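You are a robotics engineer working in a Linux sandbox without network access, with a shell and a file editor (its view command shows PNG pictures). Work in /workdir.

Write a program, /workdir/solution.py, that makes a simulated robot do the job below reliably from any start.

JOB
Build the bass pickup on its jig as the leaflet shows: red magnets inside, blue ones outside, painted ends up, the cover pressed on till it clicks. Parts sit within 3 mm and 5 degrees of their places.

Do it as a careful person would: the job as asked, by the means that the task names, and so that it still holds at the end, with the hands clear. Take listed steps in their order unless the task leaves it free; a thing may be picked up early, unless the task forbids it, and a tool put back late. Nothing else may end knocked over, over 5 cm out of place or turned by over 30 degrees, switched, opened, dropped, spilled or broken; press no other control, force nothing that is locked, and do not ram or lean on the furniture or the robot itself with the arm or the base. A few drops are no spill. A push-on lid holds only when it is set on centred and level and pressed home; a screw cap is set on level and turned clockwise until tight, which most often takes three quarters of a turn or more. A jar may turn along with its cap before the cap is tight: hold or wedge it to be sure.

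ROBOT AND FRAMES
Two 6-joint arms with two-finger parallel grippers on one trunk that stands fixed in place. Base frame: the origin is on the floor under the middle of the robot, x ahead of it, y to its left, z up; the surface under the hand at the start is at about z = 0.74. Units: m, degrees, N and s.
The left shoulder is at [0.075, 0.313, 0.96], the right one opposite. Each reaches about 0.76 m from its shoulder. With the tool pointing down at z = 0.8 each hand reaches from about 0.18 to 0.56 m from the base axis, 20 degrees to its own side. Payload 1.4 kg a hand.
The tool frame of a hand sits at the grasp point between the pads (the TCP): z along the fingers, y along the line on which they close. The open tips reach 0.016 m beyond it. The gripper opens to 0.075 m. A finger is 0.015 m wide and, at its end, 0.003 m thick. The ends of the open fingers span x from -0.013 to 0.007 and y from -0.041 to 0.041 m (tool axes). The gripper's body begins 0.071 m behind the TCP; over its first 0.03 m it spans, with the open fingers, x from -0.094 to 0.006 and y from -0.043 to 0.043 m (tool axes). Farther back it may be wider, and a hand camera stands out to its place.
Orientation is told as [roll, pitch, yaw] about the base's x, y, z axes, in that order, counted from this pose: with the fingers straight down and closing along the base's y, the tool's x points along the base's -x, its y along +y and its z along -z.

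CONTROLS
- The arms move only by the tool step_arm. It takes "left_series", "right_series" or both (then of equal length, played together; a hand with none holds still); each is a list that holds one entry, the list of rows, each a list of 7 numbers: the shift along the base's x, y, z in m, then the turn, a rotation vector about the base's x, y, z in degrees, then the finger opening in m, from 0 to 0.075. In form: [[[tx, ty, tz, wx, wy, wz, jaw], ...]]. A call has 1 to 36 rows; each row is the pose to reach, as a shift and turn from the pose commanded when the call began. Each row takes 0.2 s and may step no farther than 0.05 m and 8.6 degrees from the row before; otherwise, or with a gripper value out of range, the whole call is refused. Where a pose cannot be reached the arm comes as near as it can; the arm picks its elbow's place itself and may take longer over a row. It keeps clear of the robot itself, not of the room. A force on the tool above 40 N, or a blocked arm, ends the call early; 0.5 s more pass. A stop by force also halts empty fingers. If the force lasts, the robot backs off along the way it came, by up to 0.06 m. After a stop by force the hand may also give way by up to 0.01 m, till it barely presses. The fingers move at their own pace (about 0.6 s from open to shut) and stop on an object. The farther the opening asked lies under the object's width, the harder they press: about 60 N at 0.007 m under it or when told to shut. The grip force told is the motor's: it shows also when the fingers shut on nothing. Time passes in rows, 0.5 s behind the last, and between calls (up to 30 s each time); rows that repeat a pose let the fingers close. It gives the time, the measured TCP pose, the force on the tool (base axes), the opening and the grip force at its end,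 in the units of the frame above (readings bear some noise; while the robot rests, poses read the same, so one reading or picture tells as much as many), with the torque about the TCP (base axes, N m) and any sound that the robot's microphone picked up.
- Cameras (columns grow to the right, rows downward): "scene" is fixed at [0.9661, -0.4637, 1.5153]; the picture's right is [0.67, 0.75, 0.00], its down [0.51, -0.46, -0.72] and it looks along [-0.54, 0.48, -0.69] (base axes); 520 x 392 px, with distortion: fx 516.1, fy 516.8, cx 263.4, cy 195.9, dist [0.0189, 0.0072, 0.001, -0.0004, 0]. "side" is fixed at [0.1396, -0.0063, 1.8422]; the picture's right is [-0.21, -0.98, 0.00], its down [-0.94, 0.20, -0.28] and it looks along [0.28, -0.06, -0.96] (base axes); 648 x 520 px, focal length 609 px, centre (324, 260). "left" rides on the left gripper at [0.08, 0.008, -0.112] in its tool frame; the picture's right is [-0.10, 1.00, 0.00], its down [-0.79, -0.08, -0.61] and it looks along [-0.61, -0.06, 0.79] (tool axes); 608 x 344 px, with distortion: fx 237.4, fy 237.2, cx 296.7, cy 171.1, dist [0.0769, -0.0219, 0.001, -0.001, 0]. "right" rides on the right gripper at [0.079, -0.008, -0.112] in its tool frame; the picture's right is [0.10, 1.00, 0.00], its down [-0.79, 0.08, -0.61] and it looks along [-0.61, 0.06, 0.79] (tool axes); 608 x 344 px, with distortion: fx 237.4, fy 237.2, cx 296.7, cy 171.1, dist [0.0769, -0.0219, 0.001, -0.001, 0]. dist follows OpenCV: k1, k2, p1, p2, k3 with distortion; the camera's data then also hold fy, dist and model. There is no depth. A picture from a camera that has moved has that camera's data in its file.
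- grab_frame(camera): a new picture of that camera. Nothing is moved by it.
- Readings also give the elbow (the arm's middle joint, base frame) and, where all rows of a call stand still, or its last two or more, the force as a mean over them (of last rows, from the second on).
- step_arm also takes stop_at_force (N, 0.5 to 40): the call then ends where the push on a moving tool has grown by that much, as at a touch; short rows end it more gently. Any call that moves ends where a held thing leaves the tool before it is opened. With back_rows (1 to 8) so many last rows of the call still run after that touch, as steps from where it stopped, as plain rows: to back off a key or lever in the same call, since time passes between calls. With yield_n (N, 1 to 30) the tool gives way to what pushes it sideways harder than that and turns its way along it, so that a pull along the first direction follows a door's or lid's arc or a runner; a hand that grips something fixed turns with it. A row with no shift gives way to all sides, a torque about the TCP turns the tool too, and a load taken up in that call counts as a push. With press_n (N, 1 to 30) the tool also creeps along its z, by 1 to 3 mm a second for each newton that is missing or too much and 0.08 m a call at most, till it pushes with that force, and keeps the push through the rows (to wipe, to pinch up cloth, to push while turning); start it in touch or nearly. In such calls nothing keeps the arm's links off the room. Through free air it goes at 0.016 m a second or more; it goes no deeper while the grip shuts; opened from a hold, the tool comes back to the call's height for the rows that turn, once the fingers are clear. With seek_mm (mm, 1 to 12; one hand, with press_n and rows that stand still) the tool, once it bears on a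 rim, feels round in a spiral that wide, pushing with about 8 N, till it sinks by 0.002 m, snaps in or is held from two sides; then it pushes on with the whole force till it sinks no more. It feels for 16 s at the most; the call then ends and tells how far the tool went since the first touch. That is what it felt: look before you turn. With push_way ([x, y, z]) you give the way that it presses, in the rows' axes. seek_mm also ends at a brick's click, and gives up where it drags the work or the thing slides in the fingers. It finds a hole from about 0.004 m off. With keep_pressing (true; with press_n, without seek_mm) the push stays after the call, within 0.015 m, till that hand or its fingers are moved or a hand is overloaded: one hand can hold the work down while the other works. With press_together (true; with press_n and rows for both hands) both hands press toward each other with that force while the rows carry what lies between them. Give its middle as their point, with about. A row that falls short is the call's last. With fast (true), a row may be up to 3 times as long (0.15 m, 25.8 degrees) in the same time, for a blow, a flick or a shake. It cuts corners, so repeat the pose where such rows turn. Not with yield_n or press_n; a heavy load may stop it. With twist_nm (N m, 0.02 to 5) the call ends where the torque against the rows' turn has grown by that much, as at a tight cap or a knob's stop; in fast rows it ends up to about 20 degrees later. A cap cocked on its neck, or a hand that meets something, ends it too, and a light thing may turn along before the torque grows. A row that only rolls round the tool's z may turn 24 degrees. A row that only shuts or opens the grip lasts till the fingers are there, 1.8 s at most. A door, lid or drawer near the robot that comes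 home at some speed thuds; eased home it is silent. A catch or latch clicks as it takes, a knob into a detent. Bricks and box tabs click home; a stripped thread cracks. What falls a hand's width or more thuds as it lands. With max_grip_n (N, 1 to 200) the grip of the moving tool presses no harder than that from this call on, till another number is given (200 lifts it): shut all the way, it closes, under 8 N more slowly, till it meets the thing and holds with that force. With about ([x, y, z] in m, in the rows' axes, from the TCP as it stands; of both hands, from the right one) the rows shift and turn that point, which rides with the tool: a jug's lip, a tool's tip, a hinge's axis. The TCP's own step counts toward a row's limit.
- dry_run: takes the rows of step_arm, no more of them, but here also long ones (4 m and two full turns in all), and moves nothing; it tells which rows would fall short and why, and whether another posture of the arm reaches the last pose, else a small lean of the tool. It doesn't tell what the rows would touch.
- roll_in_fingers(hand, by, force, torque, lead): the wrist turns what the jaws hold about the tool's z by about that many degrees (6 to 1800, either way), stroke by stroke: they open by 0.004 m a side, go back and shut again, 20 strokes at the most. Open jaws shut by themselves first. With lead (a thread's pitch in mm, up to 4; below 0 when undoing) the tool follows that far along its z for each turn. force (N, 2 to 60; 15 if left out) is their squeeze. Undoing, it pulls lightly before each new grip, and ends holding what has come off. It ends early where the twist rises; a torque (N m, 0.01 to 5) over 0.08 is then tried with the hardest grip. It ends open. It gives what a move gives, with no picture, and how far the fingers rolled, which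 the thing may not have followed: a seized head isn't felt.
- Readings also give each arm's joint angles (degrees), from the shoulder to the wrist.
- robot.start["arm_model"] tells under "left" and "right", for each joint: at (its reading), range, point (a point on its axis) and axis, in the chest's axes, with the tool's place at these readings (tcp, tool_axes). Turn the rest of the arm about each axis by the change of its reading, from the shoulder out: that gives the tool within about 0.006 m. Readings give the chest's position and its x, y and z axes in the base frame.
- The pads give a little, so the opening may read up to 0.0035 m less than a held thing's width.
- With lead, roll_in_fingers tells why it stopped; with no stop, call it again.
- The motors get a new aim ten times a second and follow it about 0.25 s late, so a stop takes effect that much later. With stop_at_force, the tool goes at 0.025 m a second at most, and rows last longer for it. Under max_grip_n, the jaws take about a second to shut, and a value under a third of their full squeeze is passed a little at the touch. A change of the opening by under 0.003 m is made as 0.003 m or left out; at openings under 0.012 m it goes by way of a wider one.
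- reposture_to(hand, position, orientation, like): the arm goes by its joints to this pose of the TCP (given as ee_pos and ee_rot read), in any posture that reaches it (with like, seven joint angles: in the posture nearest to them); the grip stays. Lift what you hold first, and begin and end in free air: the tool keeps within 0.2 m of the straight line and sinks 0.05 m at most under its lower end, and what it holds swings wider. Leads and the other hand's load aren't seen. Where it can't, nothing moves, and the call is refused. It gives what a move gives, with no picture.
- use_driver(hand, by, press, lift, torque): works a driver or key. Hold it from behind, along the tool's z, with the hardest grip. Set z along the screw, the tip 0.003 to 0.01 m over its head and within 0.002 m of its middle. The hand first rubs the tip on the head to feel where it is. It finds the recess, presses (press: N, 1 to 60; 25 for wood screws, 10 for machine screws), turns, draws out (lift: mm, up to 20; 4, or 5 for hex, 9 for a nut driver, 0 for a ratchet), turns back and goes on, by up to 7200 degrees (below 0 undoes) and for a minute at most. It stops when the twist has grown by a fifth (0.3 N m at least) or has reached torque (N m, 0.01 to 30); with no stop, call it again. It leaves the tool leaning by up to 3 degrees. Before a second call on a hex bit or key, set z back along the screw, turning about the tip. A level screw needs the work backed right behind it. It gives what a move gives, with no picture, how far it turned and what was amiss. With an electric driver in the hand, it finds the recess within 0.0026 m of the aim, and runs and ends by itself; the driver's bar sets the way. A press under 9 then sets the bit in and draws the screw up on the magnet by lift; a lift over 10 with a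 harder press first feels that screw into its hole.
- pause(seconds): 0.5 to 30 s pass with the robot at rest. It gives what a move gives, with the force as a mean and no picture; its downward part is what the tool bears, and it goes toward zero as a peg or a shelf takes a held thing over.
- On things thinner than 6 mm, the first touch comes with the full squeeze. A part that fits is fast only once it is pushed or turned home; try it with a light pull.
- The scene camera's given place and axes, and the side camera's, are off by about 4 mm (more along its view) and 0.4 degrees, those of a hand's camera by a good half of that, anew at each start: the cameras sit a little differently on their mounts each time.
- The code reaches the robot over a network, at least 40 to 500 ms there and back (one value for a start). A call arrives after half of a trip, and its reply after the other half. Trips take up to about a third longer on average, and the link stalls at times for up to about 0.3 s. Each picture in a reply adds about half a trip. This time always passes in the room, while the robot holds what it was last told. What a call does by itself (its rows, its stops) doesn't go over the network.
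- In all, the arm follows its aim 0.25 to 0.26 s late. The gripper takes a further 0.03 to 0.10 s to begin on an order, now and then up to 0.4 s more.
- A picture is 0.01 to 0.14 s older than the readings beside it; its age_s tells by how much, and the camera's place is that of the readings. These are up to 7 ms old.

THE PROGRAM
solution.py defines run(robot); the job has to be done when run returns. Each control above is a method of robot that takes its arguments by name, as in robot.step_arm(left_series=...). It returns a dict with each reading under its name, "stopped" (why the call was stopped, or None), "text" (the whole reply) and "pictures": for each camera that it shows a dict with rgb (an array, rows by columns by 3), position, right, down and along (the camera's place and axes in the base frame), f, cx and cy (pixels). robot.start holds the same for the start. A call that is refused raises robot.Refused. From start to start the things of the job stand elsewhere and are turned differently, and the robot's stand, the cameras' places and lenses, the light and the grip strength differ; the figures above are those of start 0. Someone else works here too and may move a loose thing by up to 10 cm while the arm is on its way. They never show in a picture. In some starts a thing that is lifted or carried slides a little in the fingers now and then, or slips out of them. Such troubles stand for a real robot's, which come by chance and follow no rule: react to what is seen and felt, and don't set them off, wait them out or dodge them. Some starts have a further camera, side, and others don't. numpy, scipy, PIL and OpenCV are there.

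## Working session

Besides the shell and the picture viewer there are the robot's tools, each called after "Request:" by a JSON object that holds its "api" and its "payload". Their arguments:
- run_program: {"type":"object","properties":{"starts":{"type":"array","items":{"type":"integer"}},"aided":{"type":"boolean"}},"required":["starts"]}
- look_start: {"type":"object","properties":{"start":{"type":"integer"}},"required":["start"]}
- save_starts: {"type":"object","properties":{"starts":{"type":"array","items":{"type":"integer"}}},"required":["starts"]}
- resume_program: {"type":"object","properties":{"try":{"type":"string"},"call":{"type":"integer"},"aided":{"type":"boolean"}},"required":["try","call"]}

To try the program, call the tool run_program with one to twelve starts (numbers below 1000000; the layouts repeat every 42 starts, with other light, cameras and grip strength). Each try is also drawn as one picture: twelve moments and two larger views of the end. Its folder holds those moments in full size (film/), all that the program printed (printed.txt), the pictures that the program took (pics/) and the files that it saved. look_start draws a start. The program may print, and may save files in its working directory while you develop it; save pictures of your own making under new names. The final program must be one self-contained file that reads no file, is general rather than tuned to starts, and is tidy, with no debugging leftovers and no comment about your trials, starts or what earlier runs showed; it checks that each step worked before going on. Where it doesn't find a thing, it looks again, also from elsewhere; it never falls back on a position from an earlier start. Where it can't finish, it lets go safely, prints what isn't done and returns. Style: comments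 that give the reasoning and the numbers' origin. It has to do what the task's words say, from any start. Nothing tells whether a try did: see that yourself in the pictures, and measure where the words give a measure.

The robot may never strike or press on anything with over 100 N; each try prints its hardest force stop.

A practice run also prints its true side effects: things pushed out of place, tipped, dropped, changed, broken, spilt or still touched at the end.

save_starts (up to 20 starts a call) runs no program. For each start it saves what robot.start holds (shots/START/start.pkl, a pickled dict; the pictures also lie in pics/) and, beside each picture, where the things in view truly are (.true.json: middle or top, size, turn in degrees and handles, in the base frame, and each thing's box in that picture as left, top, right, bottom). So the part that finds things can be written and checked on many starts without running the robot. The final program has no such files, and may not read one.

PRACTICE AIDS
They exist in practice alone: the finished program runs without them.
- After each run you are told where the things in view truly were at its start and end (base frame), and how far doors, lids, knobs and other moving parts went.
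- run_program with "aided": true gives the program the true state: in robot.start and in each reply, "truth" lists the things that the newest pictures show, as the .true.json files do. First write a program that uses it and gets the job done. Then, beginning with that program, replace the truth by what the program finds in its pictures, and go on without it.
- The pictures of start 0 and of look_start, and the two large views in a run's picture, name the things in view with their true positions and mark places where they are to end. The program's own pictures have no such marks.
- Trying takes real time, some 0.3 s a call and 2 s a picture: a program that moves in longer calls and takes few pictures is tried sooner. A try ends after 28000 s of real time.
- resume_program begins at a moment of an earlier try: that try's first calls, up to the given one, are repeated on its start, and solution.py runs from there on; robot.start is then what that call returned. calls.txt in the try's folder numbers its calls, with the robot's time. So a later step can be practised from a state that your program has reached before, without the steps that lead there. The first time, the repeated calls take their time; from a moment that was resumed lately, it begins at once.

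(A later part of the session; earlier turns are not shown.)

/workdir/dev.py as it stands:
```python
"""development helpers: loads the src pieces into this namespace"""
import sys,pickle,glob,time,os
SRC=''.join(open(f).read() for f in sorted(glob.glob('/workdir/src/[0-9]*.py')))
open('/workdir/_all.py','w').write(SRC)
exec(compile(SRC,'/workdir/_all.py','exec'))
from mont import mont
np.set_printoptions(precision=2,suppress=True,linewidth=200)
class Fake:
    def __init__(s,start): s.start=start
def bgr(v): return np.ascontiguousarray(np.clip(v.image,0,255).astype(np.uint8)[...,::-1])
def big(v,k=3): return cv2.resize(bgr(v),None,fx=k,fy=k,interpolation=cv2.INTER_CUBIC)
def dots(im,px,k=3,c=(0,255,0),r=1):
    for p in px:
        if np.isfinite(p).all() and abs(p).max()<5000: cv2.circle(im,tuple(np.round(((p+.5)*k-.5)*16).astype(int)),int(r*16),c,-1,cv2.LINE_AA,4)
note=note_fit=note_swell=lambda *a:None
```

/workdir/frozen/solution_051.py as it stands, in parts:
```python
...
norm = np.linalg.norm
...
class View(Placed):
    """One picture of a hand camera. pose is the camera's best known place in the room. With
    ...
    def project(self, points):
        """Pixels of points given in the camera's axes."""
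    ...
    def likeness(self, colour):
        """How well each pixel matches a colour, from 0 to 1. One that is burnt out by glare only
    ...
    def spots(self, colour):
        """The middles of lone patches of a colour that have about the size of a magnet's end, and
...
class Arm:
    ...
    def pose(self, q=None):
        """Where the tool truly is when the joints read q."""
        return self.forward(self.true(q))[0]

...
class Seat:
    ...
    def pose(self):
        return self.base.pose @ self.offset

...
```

```bash
cd /workdir && sed -n 1284,1492p solution.py; sed -n 1560,1630p solution.py; sed -n 1772,1801p solution.py; sed -n 1905,2018p solution.py
```

```text
# ---------------------------------------------------------------- choosing how to hold a part

LEANS = np.arange(-52, 53, 4) * DEG
NEVER = 1e6                         # the cost of what can't be done
DETOUR = 5.0                        # the cost of setting a part down on the way

# The openings that the fingers go through, beyond the part's width. Shut, the pads give by 2 mm.
PLAY_TO_TAKE = np.array([-2.0, 12.0])       # twice the arm's worst scatter a side
PLAY_TO_LEAVE = np.array([-2.0, 5.0])       # just clear of it, as the pads spring back


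def symmetries(shape):
    """The turns about its upright axis that leave a part as it is."""
    return rigid(turn=np.outer(np.arange(0, 360, {"plate": 180, "upright": 15, "lying": 360}[shape.kind]) * DEG, UP))


def placings(shape):
    """The ways a part may be turned as it is brought to a seat, and the cost of each. A plate's
    holes take 4 degrees of slant about its length, which gains 13 mm of reach."""
    slants = np.array([0, -4, 4] if shape.kind == "plate" else [0]) * DEG
    turns = symmetries(shape)[:, None] @ rigid(turn=np.outer(slants, (1, 0, 0)))
    return turns.reshape(-1, 4, 4), np.tile(2.5 * (slants != 0), len(turns))


def grasps(shape):
    """The tool's poses in the part's axes (leans x kinds) and the cost of each."""
    length, _, height = shape.size
    if shape.kind == "upright":
        # Its axis should run through the pads, well up from their ends. Leant back, the camera
        # sees magnet and bore from the side, and their depth only badly.
        # Kinds: height on the axis, the depth behind the fingertips that meets it, cost.
        kinds = [(height - 6, 4.5, 0.0), (height - 4, 4.5, 0.7), (height - 7, 2, 1.5), (height - 7, 0, 3.0)]
        poses = [[tool_pose((0, 0, z), 0, lean) @ rigid(depth * UP - FINGERTIP) for z, depth, _ in kinds]
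                 for lean in LEANS]
        leaning = (LEANS / DEG - 4) / np.where(LEANS > 4 * DEG, 22, 12)
    elif shape.kind == "lying":
        # It is best taken near its painted end, so that the hand stays off the table once it stands.
        # Where it has rolled against something, a finger wedges it off, or they close on its two ends.
        # Kinds: place of the grip along and across it, yaw, cost.
        places = [(3, 0, 1.0), (6, 0, 0.0), (11, 0, 0.3)] + [(x, y, 9.0) for x in (5, length - 5) for y in (-9, 9)]
        kinds = [(x - length / 2, y, yaw, cost) for yaw in (0, np.pi) for x, y, cost in places]
        kinds += [(0, y, yaw, 2 + abs(y) / 3) for y in (-6, 0, 6) for yaw in (-np.pi / 2, np.pi / 2)]
        # Leant, the fingertips' lower corner is the middle of the grip; upright, it is half their width aside.
        asides = np.interp(LEANS / DEG, (-36, 0, 1, 36), (0, -7.5, 7.5, 0))
        corners = [tool_pose((x, 0, 0), 0, lean) @ rigid(-lower_corner(lean)) for x, lean in zip(asides, LEANS)]
        poses = [[flat(x, y, 0.8, yaw) @ corner for x, y, yaw, _ in kinds] for corner in corners]
        leaning = LEANS / DEG / 30
    else:
        # Plates are best held a little toward the camera, which then sees past their near end, and
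        # thin ones with the fingertips below their underside. One that is propped on an edge is
        # met by the lower finger first, lest it slip off.
        # Kinds: place along and across the plate, height of the fingertips' lower corner, cost.
        levels = [(0, height - 11, 0.0), (0, height - 7, 1.0)]
        if height < 6:
            levels = [(0, -2, 0.0), (0, 0.4, 0.8), (-2.5, 1.3, 3.0), (2.5, 1.3, 3.0), (-2.5, 2.6, 5.0), (2.5, 2.6, 5.0)]
        places = [(-10, 0), (-18, 0.4), (-2, 0.5), (8, 1.5), (-27, 2.5), (20, 4),
                  (10 - length / 2, 6), (length / 2 - 10, 6)]
        kinds = [(x, y, z, cost + more) for x, cost in places for y, z, more in levels]
        poses = [[tool_pose((x, y, z + 7.5 * abs(np.sin(lean))), 0, lean) @ rigid(-FINGERTIP) for x, y, z, _ in kinds]
                 for lean in LEANS]
        leaning = LEANS / DEG / (14 if height < 6 else 20)
    return np.array(poses), np.array(kinds)[:, -1] + leaning[:, None] ** 2


def effort(bench, arm, tools, gaps, part):
    """The cost of coming down to each pose with the fingers at each of the gaps: NEVER if it is
    out of reach or the hand would touch anything but the part, and more the nearer either is.
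    The last degrees of room are dear, as a closer look may move the goal by some mm."""
    shape, tools = tools.shape[:-2], tools.reshape(-1, 4, 4)
    costs, hand = np.full(len(tools), NEVER), hand_spheres(*gaps)
    q, room = arm.joints(tools)
    open_ = np.flatnonzero(room > 1.5)
    if len(open_):
        open_ = open_[bench.clearance(arm.spheres(q[open_], hand), part) > -0.1]
    if len(open_):
        room = np.minimum(room[open_], arm.joints(drawn_back(tools[open_], 35), q[open_])[1] + 1)
        spheres, up = arm.spheres(q[open_], hand), (drawn_back(tools[open_], 1) - tools[open_])[:, None, :, 3]
        spare = np.min([bench.clearance(spheres + rise * up, part) for rise in (4, 14, 30)], 0)
        cost = ((12 - room).clip(0) / 5) ** 2 + (6.5 - room).clip(0) ** 2 + (3.5 - spare).clip(0) ** 2 / 2
        costs[open_] = np.where((room > 1.5) & (spare > 0), cost, NEVER)
    return costs.reshape(shape)


class Seat:
    """Where a part of a colour goes, relative to the thing that bears it. entry: how far above
    that it meets the pins or the bore that guide it; 0 for a place on the table. passing: the
    seat of a guide that it has to pass before."""

    def __init__(self, colour, base, offset, entry=0.0, passing=None):
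        self.colour, self.base, self.offset, self.entry = colour, base, offset, entry
        self.guides = [passing, self] if passing else [self]

    @property
    def pose(self):
        return self.base.pose @ self.offset

    @property
    def drop(self):
        """How high over its seat the part is let go. One that is guided slides the last few mm,
        which keeps the fingers off what lies under it and off the magnets beside it."""
        return (5.5 if self.colour in UPRIGHT_MAGNET else 3) if self.entry else 0.5

    def offset_of(self, pose, shape):
        """How far a part in that pose is beside and above the seat, and how far it is turned."""
        off = min(to_twist(inv(self.pose @ symmetries(shape)) @ pose), key=lambda off: norm(off[3:]))
        return norm(off[:2]), off[2], norm(off[3:5] if shape.kind == "upright" else off[3:])


class Route:
    """One pick and place: the arm, the part's pose as it is taken (one of its symmetries), the
    tool's pose in those axes, and the seat."""

    def __init__(self, cost, arm, part, turn, grasp, seat):
        self.cost, self.arm, self.part, self.turn, self.grasp, self.seat = cost, arm, part, turn, grasp, seat

    @property
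    def tool(self):
        return self.part.pose @ self.turn @ self.grasp


def table_seats(bench, part, tipped=False):
    """Free places on the table between the robot and the jig, where both hands reach. tipped:
    a fallen part is let go there so that it falls over rightly."""
    places = np.array([(x, y, TABLE) for x in range(310, 480, 20) for y in range(-160, 161, 20)], float)
    spare = bench.clearance(np.c_[places + 5 * UP, np.zeros(len(places))][:, None], part, table=0)
    costs = norm(places[:, :2] - (400, 0), axis=1) - 2 * np.minimum(spare, 90)
    costs[spare < min(part.shape.size[0] / 2 + 20, spare.max())] = NEVER
    posture, span = (part.shape.tipping, 360) if tipped else (np.eye(4), 360 / len(symmetries(part.shape)))
    seats = []
    for _ in range(3):
        if costs.min() < NEVER:
            place = places[costs.argmin()]
            costs[norm(places - place, axis=1) < 70] = NEVER
            seats += [Seat(part.shape.colour, bench.jig, inv(bench.jig.pose) @ flat(*place, yaw) @ posture)
                      for yaw in np.arange(0, span, 45) * DEG]
    return seats


def goals(bench, part, seats):
    """Where a part is to go next. One that has fallen over is first righted on the table."""
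    if part.shape.tipping is not None:
        return table_seats(bench, part, tipped=True)
    return [seat for seat in seats if seat.colour == part.shape.colour]


def plan(bench, arms, parts, seats, chance):
    """The cheapest way to bring one of the parts to a seat of its colour. Where no grasp suits
    both ends, the route ends on the table, from where the part can be taken anew or by the other
    hand. chance(shape) gives random costs."""
    def costs(arm, part, poses, play):      # poses x leans x kinds
        tools, widths = poses[:, None, None] @ grasps(part.shape)[0], part.shape.width_in(grasps(part.shape)[0][0])
        table = np.empty(tools.shape[:3])
        for width in set(widths):
            table[:, :, widths == width] = effort(bench, arm, tools[:, :, widths == width], width + play, part)
        return table

    def best(arm, part, total, seat):
        turn, lean, kind = np.unravel_index(total.argmin(), total.shape)
        return Route(total.min(), arm, part, symmetries(part.shape)[turn], grasps(part.shape)[0][lean, kind], seat)

    takes, puts, routes, ends = {}, {}, [], {part: goals(bench, part, seats) for part in parts}
    for part in parts:
        turns, slanting = placings(part.shape)
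        for arm in arms:
            take = costs(arm, part, part.pose @ symmetries(part.shape), PLAY_TO_TAKE) + grasps(part.shape)[1]
            takes[arm, part] = take + chance((len(LEANS), 1)) + chance(take.shape[2])
            for seat in ends[part]:
                if (arm, seat) not in puts:
                    put = costs(arm, part, lifted(seat.pose, seat.drop) @ turns, PLAY_TO_LEAVE)
                    puts[arm, seat] = (put + slanting[:, None, None]).min(0) + chance(1)
                routes.append(best(arm, part, takes[arm, part] + puts[arm, seat], seat))
    if min(route.cost for route in routes) > DETOUR + 2:
        part = min(takes, key=lambda pair: takes[pair].min())[1]
        for rest in table_seats(bench, part):
            there = {arm: costs(arm, part, rest.pose @ symmetries(part.shape), PLAY_TO_TAKE).min(0) for arm in arms}
            onward = min((there[arm] + grasps(part.shape)[1] + puts[arm, seat]).min()
                         for arm in arms for seat in ends[part])
            # Setting down goes with any grasp of a lean if it goes with the highest.
            down = {arm: cost if part.shape.kind == "lying" else cost.min(1, keepdims=True)
                    for arm, cost in there.items()}
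            routes += [best(arm, part, takes[arm, part] + down[arm] + onward + DETOUR, rest) for arm in arms]
    return min(routes, key=lambda route: route.cost)


# ---------------------------------------------------------------- the job

# How far a part may be from where it is expected (x, y, z in mm, then degrees).
MOVED_A_LITTLE = spread(6, 6, 1, 2, 2, 6)               # nudged; from farther off a new survey finds it
JUST_GRIPPED = spread(1.2, 1.2, 1.2, 0.7, 2.5, 0.5)     # the pads leave a plate free to turn about y only
MAGNET_GRIPPED = spread(0.7, 0.3, 0.5, 0.4, 0.6, 0.01)  # pictures tell little of its depth and tilt
SLIPPED = spread(5, 1, 5, 1, 8, 1)                      # along the pads
MAGNET_SLIPPED = spread(0.7, 0.3, 5, 0.4, 4, 0.01)      # its weight draws it along its axis
JUST_LEFT = spread(1.2, 1.2, 3, 2.5, 2.5, 1.5)          # on its guides, but perhaps not down
MAGNET_LEFT = spread(0.5, 0.5, 3, 1, 1, 0.01)           # likewise in its bore

# Where a part is aimed beside its guides, time after time, in steps of what a lead-in catches.
# It is seen least well along x, toward the camera.
AIMS = [(0, 0), (0, 0), (1, 0), (-1, 0), (2, 0), (-2, 0), (0, 0.7), (0, -0.7)]
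GRIP = 45.0                         # N: the parts are hard, and the baseplate's weight twists it in the pads
DRAG = 25.0                         # mm, room for a finger and its play beside a part
SETBACKS = 10                       # so many are put up with for one part
ROUNDS = 90                         # four times what eight parts take if each is moved twice and checked

# Places from which the table is looked over, in rounds: back from the jig, across to the hand's
# own side, height, and yaw toward the other side. Until the jig is seen they count from straight
# ahead, near the end of the hands' reach.
STRAIGHT_AHEAD = (520, 0)
LOOKOUTS = ([(110, 90, 890, 0), (110, 220, 890, 0), (110, 330, 890, 0)],
            [(200, 360, 880, 0), (200, 190, 880, 0), (200, 30, 880, 0)],
    # -- looking

    def go_to_lookout(self, arm, back, across, height, yaw):
        """Returns whether the hand could be taken there, or nearly."""
        jig = self.bench.jig.pose
        x, y = (STRAIGHT_AHEAD if jig is None else jig[:2, 3]) - 3 * self.chance(2)
        pose = arm.within_reach(tool_pose((x - back, y + arm.side * across, height), -arm.side * yaw * DEG))
        if arm.joints(pose)[1] <= 0:
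            return False
        self.travel(arm, pose)
        return True

    def survey(self):
        """Looks over the table with both hands and finds all loose parts anew, from more places
        as long as something is missing."""
        bench, views, adrift = self.bench, [], []
        for part in bench.boards + bench.plates + bench.magnets:
            if part not in self.seated.values():
                bench.forget(part)
        try:
            for lookouts in LOOKOUTS:
                for arm in sorted(self.arms, key=self.parked.__contains__):
                    for lookout in lookouts:
                        if self.go_to_lookout(arm, *lookout):
                            views.append(arm.look())
                            if not bench.sight_jig(views[-1]) and bench.jig.pose is None:
                                adrift.append(views[-1])
                if bench.jig.pose is not None:
                    while adrift:
                        bench.sight_jig(adrift.pop())
                    bench.find_slabs(views)
                    if bench.leaflet is None:
                        bench.find_leaflet(views)
                    bench.find_magnets(views)
                    if all(part.pose is not None for part in bench.plates + bench.magnets):
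                        return
        finally:
            for view in views:
                bench.belief.drop(view)

    def look(self, arm, part=None, slack=np.zeros((6, 6))):
        """Takes a picture and measures the part in the hand, the plates near it and, last, the
        given part, whose fit is returned. Over bare table, the jig and the boards in the
        background tell the hand's height."""
        bench, view = self.bench, arm.look()
        try:
            if arm.load:
                foot = np.r_[(arm.pose() @ arm.hold)[:3, 3], 0]
                # A magnet is measured only in the open, as a bore's rim can pass for its own.
                if arm.load.shape.kind == "plate" or bench.clearance(foot[None]) > 15:
                    self.measure_load(arm, view)
                view.held = [(arm.load.shape, inv(arm.mount) @ arm.hold)]
            others = [thing for thing in bench.known() if thing is not part and thing not in bench.magnets]
            near = [thing for thing in others if norm((thing.pose - arm.pose())[:2, 3]) < thing.shape.size[0] / 2 + 70]
            if not any([bench.measure(view, thing).good for thing in near]):
                for thing in others:
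                    if thing not in near and thing not in bench.plates:
                        bench.measure(view, thing)
            if part:
                fit = bench.measure(view, part)
                return fit if fit.good or not slack.any() else bench.measure(view, part, slack=slack)
        finally:
            bench.belief.drop(view)

    def inspect(self, part):
        """Measures a part from the front, 40 degrees off the vertical, where its height shows."""
        arm = min(self.arms, key=self.parked.__contains__)
        self.travel(arm, arm.within_reach(tool_pose(part.pose[:3, 3] + (part.shape.size[2] + 55) * UP, 0, -20 * DEG)))
        if not self.look(arm, part, MOVED_A_LITTLE).good:
            raise Trouble(f"the {part.name} is not where it should be")

            arm.gripped = arm.hold = rigid(-0.7 * (height + 0.3) * sight / (arm.pose()[2, :3] @ sight)) @ arm.hold

    def set_down(self, arm, seats):
        """Puts the held part on the table, at the handiest of the seats. If it lies so in the
        hand that none suits, it goes down as it hangs."""
        (cost, turn, drop), seat = min(((self.way_down(arm, seat), seat) for seat in seats), key=lambda way: way[0][0])
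        tool, part = lifted(seat.pose, drop) @ turn @ inv(arm.hold), arm.load
        if cost >= NEVER:
            tool, body = arm.within_reach(rigid((seat.pose - arm.pose())[:3, 3]) @ arm.pose()), arm.body()
            tool = lifted(tool, TABLE - (apply(tool, body[:, :3])[:, 2] - body[:, 3]).min())
        self.travel(arm, lifted(tool, 22))
        self.look(arm)
        self.must(arm, arm.slide_to(lifted(tool, -2), pace=5, free=False))
        self.must(arm, arm.push(FINGERTIP, 1.0))
        pose = arm.pose() @ arm.hold
        if tilt_of(pose) > 20 * DEG:        # it falls over, and has to be looked for
            self.let_go(arm)
            self.survey()
        else:
            self.let_go(arm)
            self.bench.put(part, flat(*pose[:2, 3], TABLE, yaw_of(pose)), SIGHTED_LEVEL, self.bench.jig)
            self.inspect(part)

    def let_go(self, arm):
        """Opens just clear of whatever the fingers are shut on, rises, and then opens wide."""
        arm.load = None
        self.must(arm, arm.grip(arm.gap + PLAY_TO_LEAVE[1] + 1 if arm.gap > arm.opening + 1 else arm.opening))
        self.must(arm, arm.slide_to(drawn_back(arm.pose(), 30)))
        self.must(arm, arm.grip(75))

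        self.release(arm, part)

    @property
    def snapped(self):
        return any(arm.snapped for arm in self.arms)

    # -- the whole job

    def open_seats(self):
        """The empty seats of the first step that isn't done."""
        for seats in self.steps.values():
            if any(seat not in self.seated for seat in seats):
                return [seat for seat in seats if seat not in self.seated]
        return []

    def advance(self, seats):
        """Does the next thing toward filling one of the seats."""
        bench = self.bench
        parts = [part for part in bench.plates + bench.magnets if part.pose is not None
                 and part not in self.seated.values() and any(seat.colour == part.shape.colour for seat in seats)]
        if not parts:
            raise Trouble(f"the {seats[0].colour} part is not found")
        arrived = [part for part in parts if bench.jig.covers(part.pose[:3, 3])]
        if any(self.settle(part, seats) for part in arrived):
            return
        route = plan(bench, self.arms, arrived or parts, seats, self.chance)
        if route.cost >= NEVER:
            if route.part.shape.kind != "upright":
                self.drag(route.part)
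            raise Trouble(f"no hand could grip the {route.part.name} where it lay")
        if not self.take(route):
            return
        if route.seat.entry:
            self.deliver(route.arm, route.seat)
        else:
            self.set_down(route.arm, [route.seat])

    def chance(self, shape):
        """Random numbers that grow with each setback, so that what failed isn't simply repeated."""
        return self.random.random(shape) * 2 * min(self.setbacks, 5)

    def settle(self, part, seats):
        """Checks a part that is on the jig, and presses it home if it is on its guides but not
        down. Returns whether it then sits in one of the seats."""
        for pressed in (False, True):
            self.inspect(part)
            seat = min((seat for seat in seats if seat.colour == part.shape.colour),
                       key=lambda seat: norm((seat.pose - part.pose)[:2, 3]))
            beside, above, turned = seat.offset_of(part.pose, part.shape)
            if beside > 3 or above > seat.entry - 3 or turned > 8 * DEG or part.shape.tipping is not None:
                return False
            if self.snapped if part.shape is COVER else above < (1.8 if part.shape.kind == "plate" else 2.5):
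                self.seat(part, seat)
                return True
            if not pressed:
                self.press(part)
        if part.shape is COVER:
            raise Trouble("the cover does not click")
        return False

    def seat(self, part, seat):
        """Notes that a part sits in its seat, which then tells its pose best. Only the top plate
        has so much play that it is measured again, as the cover has to pass it."""
        self.bench.put(part, seat.pose, SEATED_LOOSELY if part.shape is TOP_PLATE else SEATED, seat.base)
        self.seated[seat], self.setbacks = part, 0
        if part.shape is TOP_PLATE:
            self.inspect(part)

    def free_hands(self):
        """After a setback: a part that is still held is set down on the table."""
        for arm in self.arms:
            if arm not in self.parked and (arm.load or arm.opening < 75):
                arm.settle_command()
                if arm.load and arm.grip(0) and arm.gap > arm.load_width - 5:
                    self.must(arm, arm.slide_to(lifted(arm.pose(), 35)))
                    self.set_down(arm, table_seats(self.bench, arm.load))
                else:
                    self.let_go(arm)

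    def build(self):
        """Works through the steps. After a setback it frees the hands and looks everything over anew."""
        sure = False
        for _ in range(ROUNDS):
            if not self.open_seats() or self.setbacks >= SETBACKS:
                return
            try:
                if not sure:
                    self.free_hands()
                    self.survey()
                    sure = True
                self.advance(self.open_seats())
            except (Trouble, np.linalg.LinAlgError) as trouble:
                print("Setback:", trouble)
                self.setbacks, sure = self.setbacks + 1, False

    def finish(self):
        """Leaves the hands empty and clear of the work, and tells how far the job has got."""
        for action in [self.free_hands] + [lambda arm=arm: self.park(arm) for arm in self.arms]:
            for _ in range(3):
                try:
                    action()
                    break
                except Trouble as trouble:
                    print("While clearing away:", trouble)
        undone = [name for name, seats in self.steps.items() if any(seat not in self.seated for seat in seats)]
        print("Not done: " + ", ".join(undone) if undone else "The pickup is built and its cover has clicked.")


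def run(robot):
    builder = Builder(robot)
    try:
        builder.build()
    finally:
        builder.finish()
```

```bash
cd /workdir && sed -n 1495,1559p solution.py; sed -n 1631,1718p solution.py; sed -n 345,372p solution.py; grep -n "kind\b" solution.py | cut -c1-150 | sed -n 1,60p; cat t87.py | head -40; cat t98.py; cat devwrap.py | head -70
```

```text
class Builder:
    """Carries the job out, one part after the other."""

    def __init__(self, robot):
        self.bench = bench = Bench()
        self.arms = [Arm(robot, name, bench.belief) for name in ("left", "right")]
        self.parked = set(self.arms)
        self.random = np.random.default_rng(0)
        self.setbacks = 0           # since a part was last seated
        self.seated = {}            # seat: the part that has been seen to sit in it
        baseplate, coil, top_plate, _ = bench.plates
        # The leaflet's steps. The baseplate rests on a pad 1.1 mm over the jig. Guides: the jig's
        # pins, the baseplate's pins, the coil's bores, the red magnets, and for the cover the top
        # plate's rim and then the coil's.
        self.steps = {
            "baseplate": [Seat("brass", bench.jig, flat(0, 0, 16.1), 11)],
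            "coil": [Seat("copper", baseplate, flat(0, 0, 5), 10)],
            "magnets": [Seat(colour, coil, flat(x, 0, 0), 14) for x, colour in zip(BORES, MAGNET_ROW)],
            "top plate": [Seat("black", coil, flat(0, 0, 14), 12)],
            "cover": [Seat("cream", coil, np.eye(4), 14, passing=Seat("cream", top_plate, np.eye(4), 4))],
        }

    # -- getting about

    def travel(self, arm, goal):
        """Takes the hand to a pose by way of the air over the parts. The way is made higher, and
        drawn back from the leaflet, until it passes everything with room to spare."""
        if arm in self.parked:
            for other in self.arms:
                self.park(other)
            self.parked.discard(arm)
            arm.command_known = False
        arm.settle_command()
        start, body, ways = arm.pose(), arm.body(), []
        if arm.joints(goal)[1] < -3:
            raise Trouble(f"the {arm.name} arm does not reach that far")
        for back, height in ((0, 0), (0, 790), (0, 815), (0, 850), (50, 850), (110, 880), (170, 910)):
            out, over = (rigid((-back, 0, max(0, height - (apply(pose, body[:, :3])[:, 2] - body[:, 3]).min()))) @ pose
                         for pose in (start, goal))
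            up = np.vstack([arm.q, arm.line(start, out)])
            down = np.vstack([arm.line(over, goal), arm.within_limits(arm.joints(goal)[0])])
            path = np.vstack([up, np.linspace(up[-1], down[0], 40), down])
            spare = self.bench.clearance(arm.spheres(path, body))
            # Far from its ends the way needs more room, as the arm trails its aim at speed.
            to_ends = np.min([norm((arm.pose(path) - pose)[:, :3, 3], axis=1) for pose in (start, goal)], 0)
            wanted = np.minimum(min(spare[0], spare[-1], 8) - 1 + to_ends / 6, 22)
            ways.append(((spare - wanted).min(), path[1:]))
            if ways[-1][0] >= 0:
                break
        self.must(arm, arm.follow(max(ways, key=lambda way: way[0])[1]))

    def park(self, arm):
        if arm not in self.parked:
            self.travel(arm, tool_pose((260, 400 * arm.side, 940)))
            self.parked.add(arm)

    @staticmethod
    def must(arm, done):
        if arm.load and arm.gap < arm.load_width - 5:
            raise Trouble(f"the {arm.load.name} slipped out of the fingers")
        if not done:
            raise Trouble(f"the {arm.name} arm stopped short: {arm.reply['stopped'] or 'out of reach'}")

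    def measure_load(self, arm, view):
        """The part is taken to lie as it was gripped, unless it fits much better as if it had
        slid. The fingers often shade it, so its colour doesn't count here."""
        shape, expected = arm.load.shape.in_air, inv(arm.mount) @ arm.gripped
        doubt, slipped = (JUST_GRIPPED, SLIPPED) if shape.kind == "plate" else (MAGNET_GRIPPED, MAGNET_SLIPPED)
        if shape.kind == "lying":       # it only goes to the table, and is seen end on
            return
        fit = view.polish(shape, inv(arm.mount) @ arm.hold, expected, doubt, ())
        if fit.edges < 0.8:
            fit = max(fit, view.fit(shape, expected, doubt), key=lambda fit: fit.edges)
        if fit.edges < 0.6:
            slid, top = view.fit(shape, expected, slipped), shape.size[2] * UP
            moved = norm(view.project(point(slid.pose, top)) - view.project(point(fit.pose, top)))
            if slid.edges > max(fit.edges + 0.3, 0.7) and (shape.kind == "plate" or moved > 2):
                fit = slid
        if fit.edges < 0.5 and shape.kind == "plate":
            raise Trouble(f"the {arm.load.name} is not seen in the hand")
        change = to_twist(inv(expected) @ fit.pose)
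        if change @ np.linalg.solve(doubt, change) > 12 and fit.edges > 0.7:
            fit = view.polish(shape, fit.pose, expected, slipped, ())
            arm.gripped = arm.mount @ fit.pose
        arm.hold = arm.mount @ fit.pose

    # -- taking a part

    def take(self, route):
        """Picks a part up. Returns False, with the hand still over it, if from nearby the part
        turns out to lie so differently that its route should be planned anew."""
        bench, arm, part, planned = self.bench, route.arm, route.part, route.tool
        width, height = part.shape.width_in(route.grasp), part.shape.size[2]
        arm.opening = width + PLAY_TO_TAKE[1]
        for each in self.arms:
            each.snapped = False
        self.travel(arm, lifted(drawn_back(planned, 25), 35))       # all aslant, it might stretch the arm
        if not self.look(arm, part, MOVED_A_LITTLE).good:
            raise Trouble(f"the {part.name} is not where it was")
        if norm((route.tool - planned)[:3, 3]) > 8 or norm(turn_of(inv(planned) @ route.tool)) > 8 * DEG:
            return False
        low = height < 6 or part.shape.kind == "lying"      # the fingertips go down to what it lies on
        self.descend(arm, part, route.turn @ route.grasp, min(height, 12) + 10, (-2.5, 0.6) if low else (-2, 1.6),
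                     {"plate": 4, "upright": 1.8, "lying": 2.5}[part.shape.kind], 3)
        short = apply(inv(part.pose) @ arm.pose(), TIP_CORNERS)[:, 2].min()
        if height < 6 and short > 0.5:      # nearly shut, the fingers get lower beside a propped plate
            arm.opening = width + 3
            self.must(arm, arm.slide_to(lifted(arm.pose(), -short), free=False))
        self.must(arm, arm.grip(0, max_grip_n=GRIP))
        if not width - 4 < arm.gap < width + 1.5:
            raise Trouble(f"the fingers did not close on the {part.name}")
        hold = inv(arm.pose()) @ part.pose @ route.turn
        # The pads centre the part and square it with themselves.
        across = hold[:3, np.abs(hold[1, :3]).argmax()]
        hold[:3, :3] = rigid(turn=np.cross(across, (0, np.sign(across[1]), 0)))[:3, :3] @ hold[:3, :3]
        hold[1, 3] = 0
        arm.load, arm.hold, arm.gripped = part, hold, hold
        bench.forget(part)
        part.postures = POSTURES.get(part.shape.colour, part.postures)
        self.must(arm, arm.slide_to(lifted(arm.pose(), 30)))
        self.look(arm)
        return True

    def descend(self, arm, part, tool, rise, heights, along, across):
        """Brings the empty hand down by rise to a pose in the part's axes: to between two heights
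        from it, and within so much along and across the fingers. What a descent misses is
        allowed for in the next. In free air a hand ends at most 4 mm over its aim. If it is meant to
        touch and stays higher, it has landed: aiming deeper would only press harder, and it may
        seem high by what pictures can err in depth."""
        (low, high), allowance = heights, np.zeros(3)
        up = (drawn_back(part.pose @ tool, 1) - part.pose @ tool)[:3, 3]
        middle, free = (low + high) / 2 * up, low + high > -1
        for attempt in range(7):
            self.must(arm, arm.slide_to(drawn_back(part.pose @ tool, rise)))
            fit = self.look(arm, part, MOVED_A_LITTLE)
            if not fit.good and (attempt or fit.seen > 0.5 and fit.colour < 0.1):
                raise Trouble(f"the {part.name} is not where it was")
            aim = rigid(allowance + middle) @ part.pose @ tool
            self.must(arm, arm.slide_to(aim, free=free))
            landed = not free and (arm.pose() - aim)[:3, 3] @ up > 4.5
            self.look(arm, part)
            error, closing = point(arm.pose(), FINGERTIP) - point(part.pose @ tool, FINGERTIP), arm.pose()[:3, 1]
            if (low - 0.25 * attempt < error @ up < high + 0.4 * attempt + 3.5 * landed
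                    and abs(error @ closing) < across and abs(error @ np.cross(closing, up)) < along + 0.2 * attempt):
                return
            miss = np.clip(error - middle, -4, 4)
            allowance -= 0.5 * (miss - landed * (miss @ up) * up)
        raise Trouble(f"the fingers do not get down to the {part.name}")

    # -- setting it down


class Fit:
    """Where a shape lies in a camera: pose, what the edges tell of its twist (an inverse
    covariance), the share of its edges and of its colour that were found, and the share in sight."""

    def __init__(self, pose, information=np.zeros((6, 6)), edges=0.0, colour=0.0, seen=0.0):
        self.pose, self.information = pose, information
        self.edges, self.colour, self.seen = edges, colour, seen
        self.surprise = 0.0         # squared deviations from the expected pose, if there is one

    @property
    def good(self):
        return self.edges > 0.55 and self.colour > 0.25 and self.seen > 0.2 and self.surprise < 50

    @property
    def merit(self):
        return (self.edges + 0.3 * self.colour) * min(self.seen + 0.5, 1)


class Placed:
    """Something that has a pose in the room."""
    pose = None

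    def nudge(self, twist):
        self.pose = self.pose @ from_twist(twist)


class View(Placed):
114:    def __init__(self, size, colour, corner=0.0, kind="plate"):
116:        self.kind = kind            # "plate", or for a magnet "upright" or "lying"
225:    shape.size, shape.corner, shape.kind = shape.size[::-1], 0.0, "lying"
1297:    return rigid(turn=np.outer(np.arange(0, 360, {"plate": 180, "upright": 15, "lying": 360}[shape.kind]) * DEG, UP))
1303:    slants = np.array([0, -4, 4] if shape.kind == "plate" else [0]) * DEG
1311:    if shape.kind == "upright":
1319:    elif shape.kind == "lying":
1389:        return norm(off[:2]), off[2], norm(off[3:5] if shape.kind == "upright" else off[3:])
1441:        turn, lean, kind = np.unravel_index(total.argmin(), total.shape)
1442:        return Route(total.min(), arm, part, symmetries(part.shape)[turn], grasps(part.shape)[0][lean, kind], seat)
1462:            down = {arm: cost if part.shape.kind == "lying" else cost.min(1, keepdims=True)
1609:                if arm.load.shape.kind == "plate" or bench.clearance(foot[None]) > 15:
1635:        doubt, slipped = (JUST_GRIPPED, SLIPPED) if shape.kind == "plate" else (MAGNET_GRIPPED, MAGNET_SLIPPED)
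1636:        if shape.kind == "lying":       # it only goes to the table, and is seen end on
1644:            if slid.edges > max(fit.edges + 0.3, 0.7) and (shape.kind == "plate" or moved > 2):
1646:        if fit.edges < 0.5 and shape.kind == "plate":
1669:        low = height < 6 or part.shape.kind == "lying"      # the fingertips go down to what it lies on
1671:                     {"plate": 4, "upright": 1.8, "lying": 2.5}[part.shape.kind], 3)
1742:                self.bench.put(part, seat.pose, JUST_LEFT if part.shape.kind == "plate" else MAGNET_LEFT, seat.base)
1761:        if above < seat.entry - (5 if shape.kind == "plate" else 6.5):
1770:        if arm.load.shape.kind == "upright" and abs(height) < 7:
1806:        pose, count = arm.pose() @ arm.hold, 4 if arm.load.shape.kind == "plate" else 3
1932:            if route.part.shape.kind != "upright":
1956:            if self.snapped if part.shape is COVER else above < (1.8 if part.shape.kind == "plate" else 2.5):
from replay import *
import sys
g=replay(sys.argv[1],current=True,upto=int(sys.argv[2]),quiet=False)
print(g['k'])
from st283 import *
b=load('s283.pkl');B=b.bench;part=B.plates[1]
import dev
class Stop(Exception):pass
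def travel(self,arm,goal):
    print(arm.name,goal.round(2),arm.joints(goal));raise Stop()
dev.note=print
Builder.travel=travel
for s in range(4):
    b.setbacks=s
    try:b.drag(part)
    except Stop:pass
S=pickle.load(open('s283.pkl','rb'))['start']
open('resumed.py','w').write('\n_RESUMED = '+repr({'arm_model':S['arm_model']})+'\n')


# ================================================================ development wrapper
import pickle as _pickle, time as _time, traceback as _tb, os as _os
np.set_printoptions(precision=2, suppress=True, linewidth=170, floatmode="fixed")
_STATE = {"calls": 0, "log": [], "shots": 0}
DRAW = True


def note(*items):
    if items[0] == "slabs" and max([f[1] for f in items[2]], default=0) == 0:
        return
    out = []
    for i in items:
        if isinstance(i, np.ndarray) and i.shape == (6,) and not (items[-1] is i and items[0] == "thread"):
            i = i / [1, 1, 1, DEG, DEG, DEG]
        out.append(f"{i:.2f}" if isinstance(i, float) else str(i))
    print(f"[{_STATE['calls']}]", *out, flush=True, file=_STATE.get("out"))


def describe(r):
    T = r.tool
    return (f"{r.arm.name} c{r.cost:.1f} lean{np.arcsin(-r.grasp[0, 2] * np.sign(r.grasp[1, 1])) / DEG:.0f} x{point(r.grasp, FINGERTIP)[0]:.0f} "
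            f"z{point(r.grasp, FINGERTIP)[2]:.1f} yaw{np.arctan2(-T[0, 1], T[1, 1]) / DEG:.0f}" + ("" if r.seat.entry else f" ->rest {r.seat.pose[:2, 3].round()}"))


def _pack(reply):
    reply = dict(reply)
    reply["pictures"] = {c: dict(p, rgb=cv2.imencode(".png", p["rgb"])[1]) for c, p in (reply.get("pictures") or {}).items()}
    return reply


class _Logged:
    def __init__(self, robot):
        self.robot, self.start, self.Refused = robot, robot.start, robot.Refused
        if not all(h in (self.start.get("pictures") or {}) for h in ("left", "right")):      # a resumed try
            self.start = dict(_RESUMED, **robot.pause(seconds=0.5))
            self.start["pictures"] = {h: robot.grab_frame(camera=h)["pictures"][h] for h in ("left", "right")}
        _STATE["log"].append(("start", {}, _pack(self.start)))

    def __getattr__(self, name):
        def call(**kw):
            reply = getattr(self.robot, name)(**kw)
            _STATE["calls"] += 1
            _STATE["log"].append((name, kw, _pack(reply)))
            if reply.get("stopped") or any(w in reply["text"] for w in ("click", "thud", "crack", "sound", "heard", "out of reach")):
                note("!!", reply.get("stopped"), "|", [l[:200] for l in reply["text"].split("\n") if not l.startswith(("left_", "right_", "chest", "t:", "stopped")) and "joints allow" not in l])
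            return reply
        return call


_fit, _polish = View.fit, View.polish


def _logged_fit(self, shape, expected, covariance, blockers=()):
    fit = _fit(self, shape, expected, covariance, blockers)
    fit.swell = getattr(self, "swell", 0)
    self.__dict__.setdefault("fits", []).append((shape, fit, blockers))
    return fit


View.fit = _logged_fit


def note_swell(view, shape, swell):
    view.swell = swell


def note_fit(view, shape, fit):
    view.__dict__.setdefault("fits", []).append((shape, fit, ()))
```

Request:
{"api": "save_starts", "payload": {"starts": [364]}}

```text
shots/364: start.pkl, pics/000_scene.true.json, pics/000_right.true.json, pics/000_left.true.json, pics/000_side.true.json
```

```bash
cd /workdir && sed -n 373,410p solution.py; sed -n 1492,1494p solution.py; grep -n -A3 "^LOOKOUTS" solution.py; sed -n 1719,1728p solution.py; cat e6.py | head -60; ls -la *.pkl | head -20; ls -la runs/04[89]*/log.pkl runs/050*/log.pkl 2>/dev/null | wc -l; cat replay.py | head -50
```

```text
    """One picture of a hand camera. pose is the camera's best known place in the room. With
    gripper (the camera's pose on the tool, the opening) the hand's own parts are left out."""

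    def __init__(self, picture, gripper=None, wood=None):
        self.image = np.asarray(picture["rgb"], np.float32)
        self.focal = np.array([picture["f"], picture.get("fy", picture["f"])])
        self.centre = np.array([picture["cx"], picture["cy"]])
        self.distortion = np.array(picture.get("dist", np.zeros(5)), float)
        self.clear = self._not_gripper(*gripper) if gripper else np.ones(self.image.shape[:2], np.float32)
        self.tones, self.wood = self._tones(wood)
        self.held, self._likeness = [], {}      # held: the shape and pose of a part in the hand
        blurred = cv2.GaussianBlur(self.image, (0, 0), 1.3)
        self.burnt = np.float32(blurred.max(2) > 248)       # the top level is 255, less the grain
        across, down = (cv2.Sobel(blurred, -1, a, 1 - a) / 8 for a in (1, 0))
        self.slopes = np.dstack([term.sum(2) * self.clear for term in (across * across, across * down, down * down)])

    def project(self, points):
        """Pixels of points given in the camera's axes."""
        depth = np.maximum(points[..., 2], 1.0)
        x, y = points[..., 0] / depth, points[..., 1] / depth
        square = np.minimum(x * x + y * y, 3.0)         # the lens model folds back outside the picture
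        k1, k2, p1, p2, k3 = self.distortion
        radial = 1 + square * (k1 + square * (k2 + square * k3))
        return np.stack([x * radial + 2 * p1 * x * y + p2 * (square + 2 * x * x),
                         y * radial + 2 * p2 * x * y + p1 * (square + 2 * y * y)], -1) * self.focal + self.centre

    def pixels(self, points):
        """Pixels of points given in the room."""
        return self.project((np.asarray(points) - self.pose[:3, 3]) @ self.pose[:3, :3])

    def ground(self, pixel, height):
        """The point in the room at that height which the pixel shows."""
        ray = np.array([0.0, 0.0, 100.0])
        for _ in range(12):
            ray[:2] += 0.85 * ray[2] * (pixel - self.project(ray)) / self.focal
        ray = self.pose[:3, :3] @ ray
        return self.pose[:3, 3] + ray * (height - self.pose[2, 3]) / min(ray[2], -1e-3)

            [(200, 360, 880, 0), (200, 190, 880, 0), (200, 30, 880, 0)],
            [(70, 10, 860, 30), (60, 160, 860, 40), (50, 290, 860, 40), (70, 420, 870, 40)],
            [(50, 340, 850, -50), (50, 200, 850, -50), (60, 70, 850, -50), (170, 70, 850, -70)])
1491:LOOKOUTS = ([(110, 90, 890, 0), (110, 220, 890, 0), (110, 330, 890, 0)],
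1492-            [(200, 360, 880, 0), (200, 190, 880, 0), (200, 30, 880, 0)],
1493-            [(70, 10, 860, 30), (60, 160, 860, 40), (50, 290, 860, 40), (70, 420, 870, 40)],
1494-            [(50, 340, 850, -50), (50, 200, 850, -50), (60, 70, 850, -50), (170, 70, 850, -70)])
    def way_down(self, arm, seat):
        """The least cost of bringing the held part to a seat, the part's turn there, and how high
        it is let go: higher than planned if it lies deeper in the hand than planned."""
        drops, (turns, slanting) = seat.drop + np.arange(4), placings(arm.load.shape)
        tools = np.array([lifted(seat.pose, drop) @ turns @ inv(arm.hold) for drop in drops])
        costs = effort(self.bench, arm, tools, arm.load_width + PLAY_TO_LEAVE, None) + slanting
        costs += 1.5 * (drops[:, None] - seat.drop)
        drop, turn = np.unravel_index(costs.argmin(), costs.shape)
        return costs.min(), turns[turn], drops[drop]



# experiment: the coil and cover are first overturned, and parts are dragged, to practise the recovery
_todo = {"copper": (0, 112), "cream": (0, 112) if int(_time.time()) % 2 else (72, 0)}
_goals, _set_down, _advance = goals, Builder.set_down, Builder.advance
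def goals(bench, part, seats):
    turn = _todo.get(part.shape.colour)
    if turn is None:
        return _goals(bench, part, seats)
    part.shape.fallen(part.shape.tint, turn)
    if turn[0]:
        part.shape.tipping = lifted(part.shape.tipping, 16)
    out = table_seats(bench, part, True)
    part.shape.tipping = None
    return out
def _exp_set_down(self, arm, seats):
    if tilt_of(seats[0].pose) > 0.5 and _todo.pop(arm.load.shape.colour, None):
        note("EXP overturn")
    _set_down(self, arm, seats)
_drag = ["black", "copper"]
def _exp_advance(self, seats):
    c = seats[0].colour
    if c in _drag and c not in _todo:
        _drag.remove(c)
        part = [p for p in self.bench.plates if p.shape.colour == c][0]
        if part.pose is not None:
            before = part.pose
            self.drag(part)
            self.survey()
            note("EXP dragged by", (part.pose - before)[:3, 3])
    _advance(self, seats)
Builder.set_down, Builder.advance = _exp_set_down, _exp_advance
-rw-r--r-- 1 agent agent    5882 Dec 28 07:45 ba1.pkl
-rw-r--r-- 1 agent agent    7236 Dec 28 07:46 ba2.pkl
-rw-r--r-- 1 agent agent  359438 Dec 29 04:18 clip.pkl
-rw-r--r-- 1 agent agent  296095 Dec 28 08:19 col.pkl
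-rw-r--r-- 1 agent agent   13030 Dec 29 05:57 d0.pkl
-rw-r--r-- 1 agent agent   12418 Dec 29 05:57 d1.pkl
-rw-r--r-- 1 agent agent   32550 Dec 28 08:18 err.pkl
-rw-r--r-- 1 agent agent 1939701 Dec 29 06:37 m0.pkl
-rw-r--r-- 1 agent agent 1671942 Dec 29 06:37 m1.pkl
-rw-r--r-- 1 agent agent  100091 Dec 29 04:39 o_100_new.pkl
-rw-r--r-- 1 agent agent  100091 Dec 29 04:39 o_100_old.pkl
-rw-r--r-- 1 agent agent   69650 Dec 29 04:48 o_125_full.pkl
-rw-r--r-- 1 agent agent   70295 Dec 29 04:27 o_125_new.pkl
-rw-r--r-- 1 agent agent   69809 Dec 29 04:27 o_125_old.pkl
-rw-r--r-- 1 agent agent   66434 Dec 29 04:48 o_140_full.pkl
-rw-r--r-- 1 agent agent   66734 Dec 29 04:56 o_140_half.pkl
-rw-r--r-- 1 agent agent   62363 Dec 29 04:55 o_140_old.pkl
-rw-r--r-- 1 agent agent    3776 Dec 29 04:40 o_x.pkl
-rw-r--r-- 1 agent agent  170413 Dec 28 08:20 reg.pkl
-rw-r--r-- 1 agent agent 2885006 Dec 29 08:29 s283.pkl
13
"""replay(run): runs the run's own solution.py (or the present src) against its log, keeping all views"""
import sys,glob,pickle,os,cv2
def replay(run,current=False,upto=10**9,quiet=True,hook=None,keep=()):
    d=sorted(glob.glob(f'/workdir/runs/{run}*'))[0];L=pickle.load(open(d+'/log.pkl','rb'));g={'__name__':'sol'}
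    src=''.join(open(f).read() for f in sorted(glob.glob('/workdir/src/[0-9]*.py'))+['/workdir/devwrap.py']) if current else open(d+'/solution.py').read()
    exec(compile(src,'sol','exec'),g);g['DRAW']=False;g['_STATE']['replay']=True
    if quiet:g['print']=lambda *a,**k:None
    def unpack(r):
        r=dict(r);r['pictures']={c:dict(p,rgb=cv2.imdecode(p['rgb'],1)) for c,p in r['pictures'].items()};return r
    class End(BaseException):pass
    class R:
        start=unpack(L[0][2]);k=0;Refused=type('Refused',(Exception,),{})
        def __getattr__(s,n):
            def call(**kw):
                R.k+=1
                if R.k>=len(L) or R.k>upto or L[R.k][0]!=n:raise End()
                return unpack(L[R.k][2])
            return call
    V={};ol=g['Arm'].look
    def look(self):
        v=ol(self);v.arm=self
        if R.k in keep:V[R.k]=v
        return v
    g['Arm'].look=look
    oi=g['Builder'].__init__
    def init(self,r):g['builder']=self;oi(self,r)
    g['Builder'].__init__=init
    if hook:hook(g)
    try:g['run'](R())
    except End:pass
    g['V']=V;g['L']=L;g['k']=R.k
    return g
```

```bash
cd /workdir && cp -r src src_052 && cat > t100.py <<'E'
import json,glob,numpy as np,cv2,importlib.util
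spec=importlib.util.spec_from_file_location('s','frozen/solution_051.py');S=importlib.util.module_from_spec(spec);spec.loader.exec_module(S)
np.set_printoptions(precision=2,suppress=True,linewidth=160)
def load(n):
    j=json.load(open(f'runs/052_start364/pics/{n}.json'));j['rgb']=cv2.imread(f'runs/052_start364/pics/{n}.png')[...,::-1];return j
wood={h:S.View(load(f'{n}_{h}')).wood for n,h in (('003','left'),('014','right'))}
# pixel of the disc in the 275x200 tiles of m52.png
for n,(tu,tv) in {'189_right':(150,132),'191_right':(140,130),'222_right':(136,145),'224_right':(117,128),'233_right':(157,112),'235_right':(157,120),'237_right':(199,100),'253_left':(172,78),'360_right':(153,118),'362_right':(157,120),'364_right':(158,126),'367_right':(161,125)}.items():
    j=load(n);d=np.array([.47,-.01,.75])-j['position'];c=np.array([d@j['right'],d@j['down'],d@j['along']])
    v=S.View(j,None,wood[n.split('_')[1]]);p=v.project(c*1000)+(np.array([tu,tv])-(137,99.5))/2.5
    x,y=p.round().astype(int)
    v.pose=np.eye(4);v.pose[:3,:3]=np.array([j['right'],j['down'],j['along']]).T;v.pose[:3,3]=np.array(j['position'])*1000
    out=[]
    for col in ('paper','grey','steel','shaded cream'):
        sp,_=v.spots(col);out.append(f"{col} {v.likeness(col)[y,x]:.1f} n{len(sp)} d{np.linalg.norm(sp-p,axis=1).min(initial=99):.1f}")
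    print(n,v.image[y,x],v.tones[y-1:y+2,x-1:x+2].mean((0,1)),*out,sep=' | ')
E
python t100.py
```

```text
189_right | [248. 245. 241.] | [-0.18  0.35  0.05  0.43] | paper 1.0 n11 d0.2 | grey 1.0 n10 d0.1 | steel 1.0 n13 d0.2 | shaded cream 0.2 n12 d3.1
191_right | [195. 192. 184.] | [-0.17  0.33  0.04  0.29] | paper 1.0 n13 d0.7 | grey 1.0 n9 d0.8 | steel 1.0 n18 d0.8 | shaded cream 0.5 n12 d1.7
222_right | [228. 226. 221.] | [-0.18  0.34  0.05  0.42] | paper 1.0 n7 d0.1 | grey 1.0 n7 d0.3 | steel 1.0 n9 d0.2 | shaded cream 0.3 n8 d34.8
224_right | [189. 185. 176.] | [-0.17  0.32  0.04  0.23] | paper 1.0 n4 d0.7 | grey 1.0 n4 d0.6 | steel 1.0 n7 d0.6 | shaded cream 0.6 n10 d0.8
233_right | [241. 240. 237.] | [-0.18  0.36  0.05  0.46] | paper 1.0 n14 d0.3 | grey 1.0 n6 d0.3 | steel 1.0 n12 d0.3 | shaded cream 0.2 n12 d51.2
235_right | [128. 121. 111.] | [-0.14  0.29  0.05 -0.18] | paper 1.0 n12 d0.5 | grey 1.0 n7 d0.7 | steel 1.0 n9 d1.1 | shaded cream 0.5 n14 d0.9
237_right | [167. 162. 151.] | [-0.16  0.3   0.04  0.09] | paper 1.0 n4 d0.5 | grey 1.0 n6 d0.5 | steel 1.0 n6 d0.3 | shaded cream 0.9 n5 d0.7
253_left | [189. 185. 170.] | [-0.16  0.32  0.05  0.07] | paper 1.0 n3 d0.8 | grey 1.0 n7 d0.9 | steel 1.0 n3 d0.9 | shaded cream 0.6 n7 d1.3
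360_right | [135. 128. 115.] | [-0.13  0.27  0.04 -0.22] | paper 1.0 n9 d0.1 | grey 1.0 n10 d0.4 | steel 1.0 n8 d1.5 | shaded cream 0.8 n6 d0.3
362_right | [108. 101.  89.] | [-0.13  0.26  0.04 -0.29] | paper 1.0 n5 d0.7 | grey 1.0 n5 d2.1 | steel 1.0 n3 d3.2 | shaded cream 0.8 n6 d1.4
364_right | [114. 107.  95.] | [-0.13  0.27  0.04 -0.24] | paper 1.0 n2 d0.2 | grey 1.0 n4 d2.8 | steel 1.0 n3 d4.2 | shaded cream 0.8 n5 d0.6
367_right | [108. 101.  90.] | [-0.12  0.26  0.05 -0.32] | paper 1.0 n7 d1.1 | grey 1.0 n6 d2.4 | steel 1.0 n5 d3.1 | shaded cream 0.6 n8 d1.0
```

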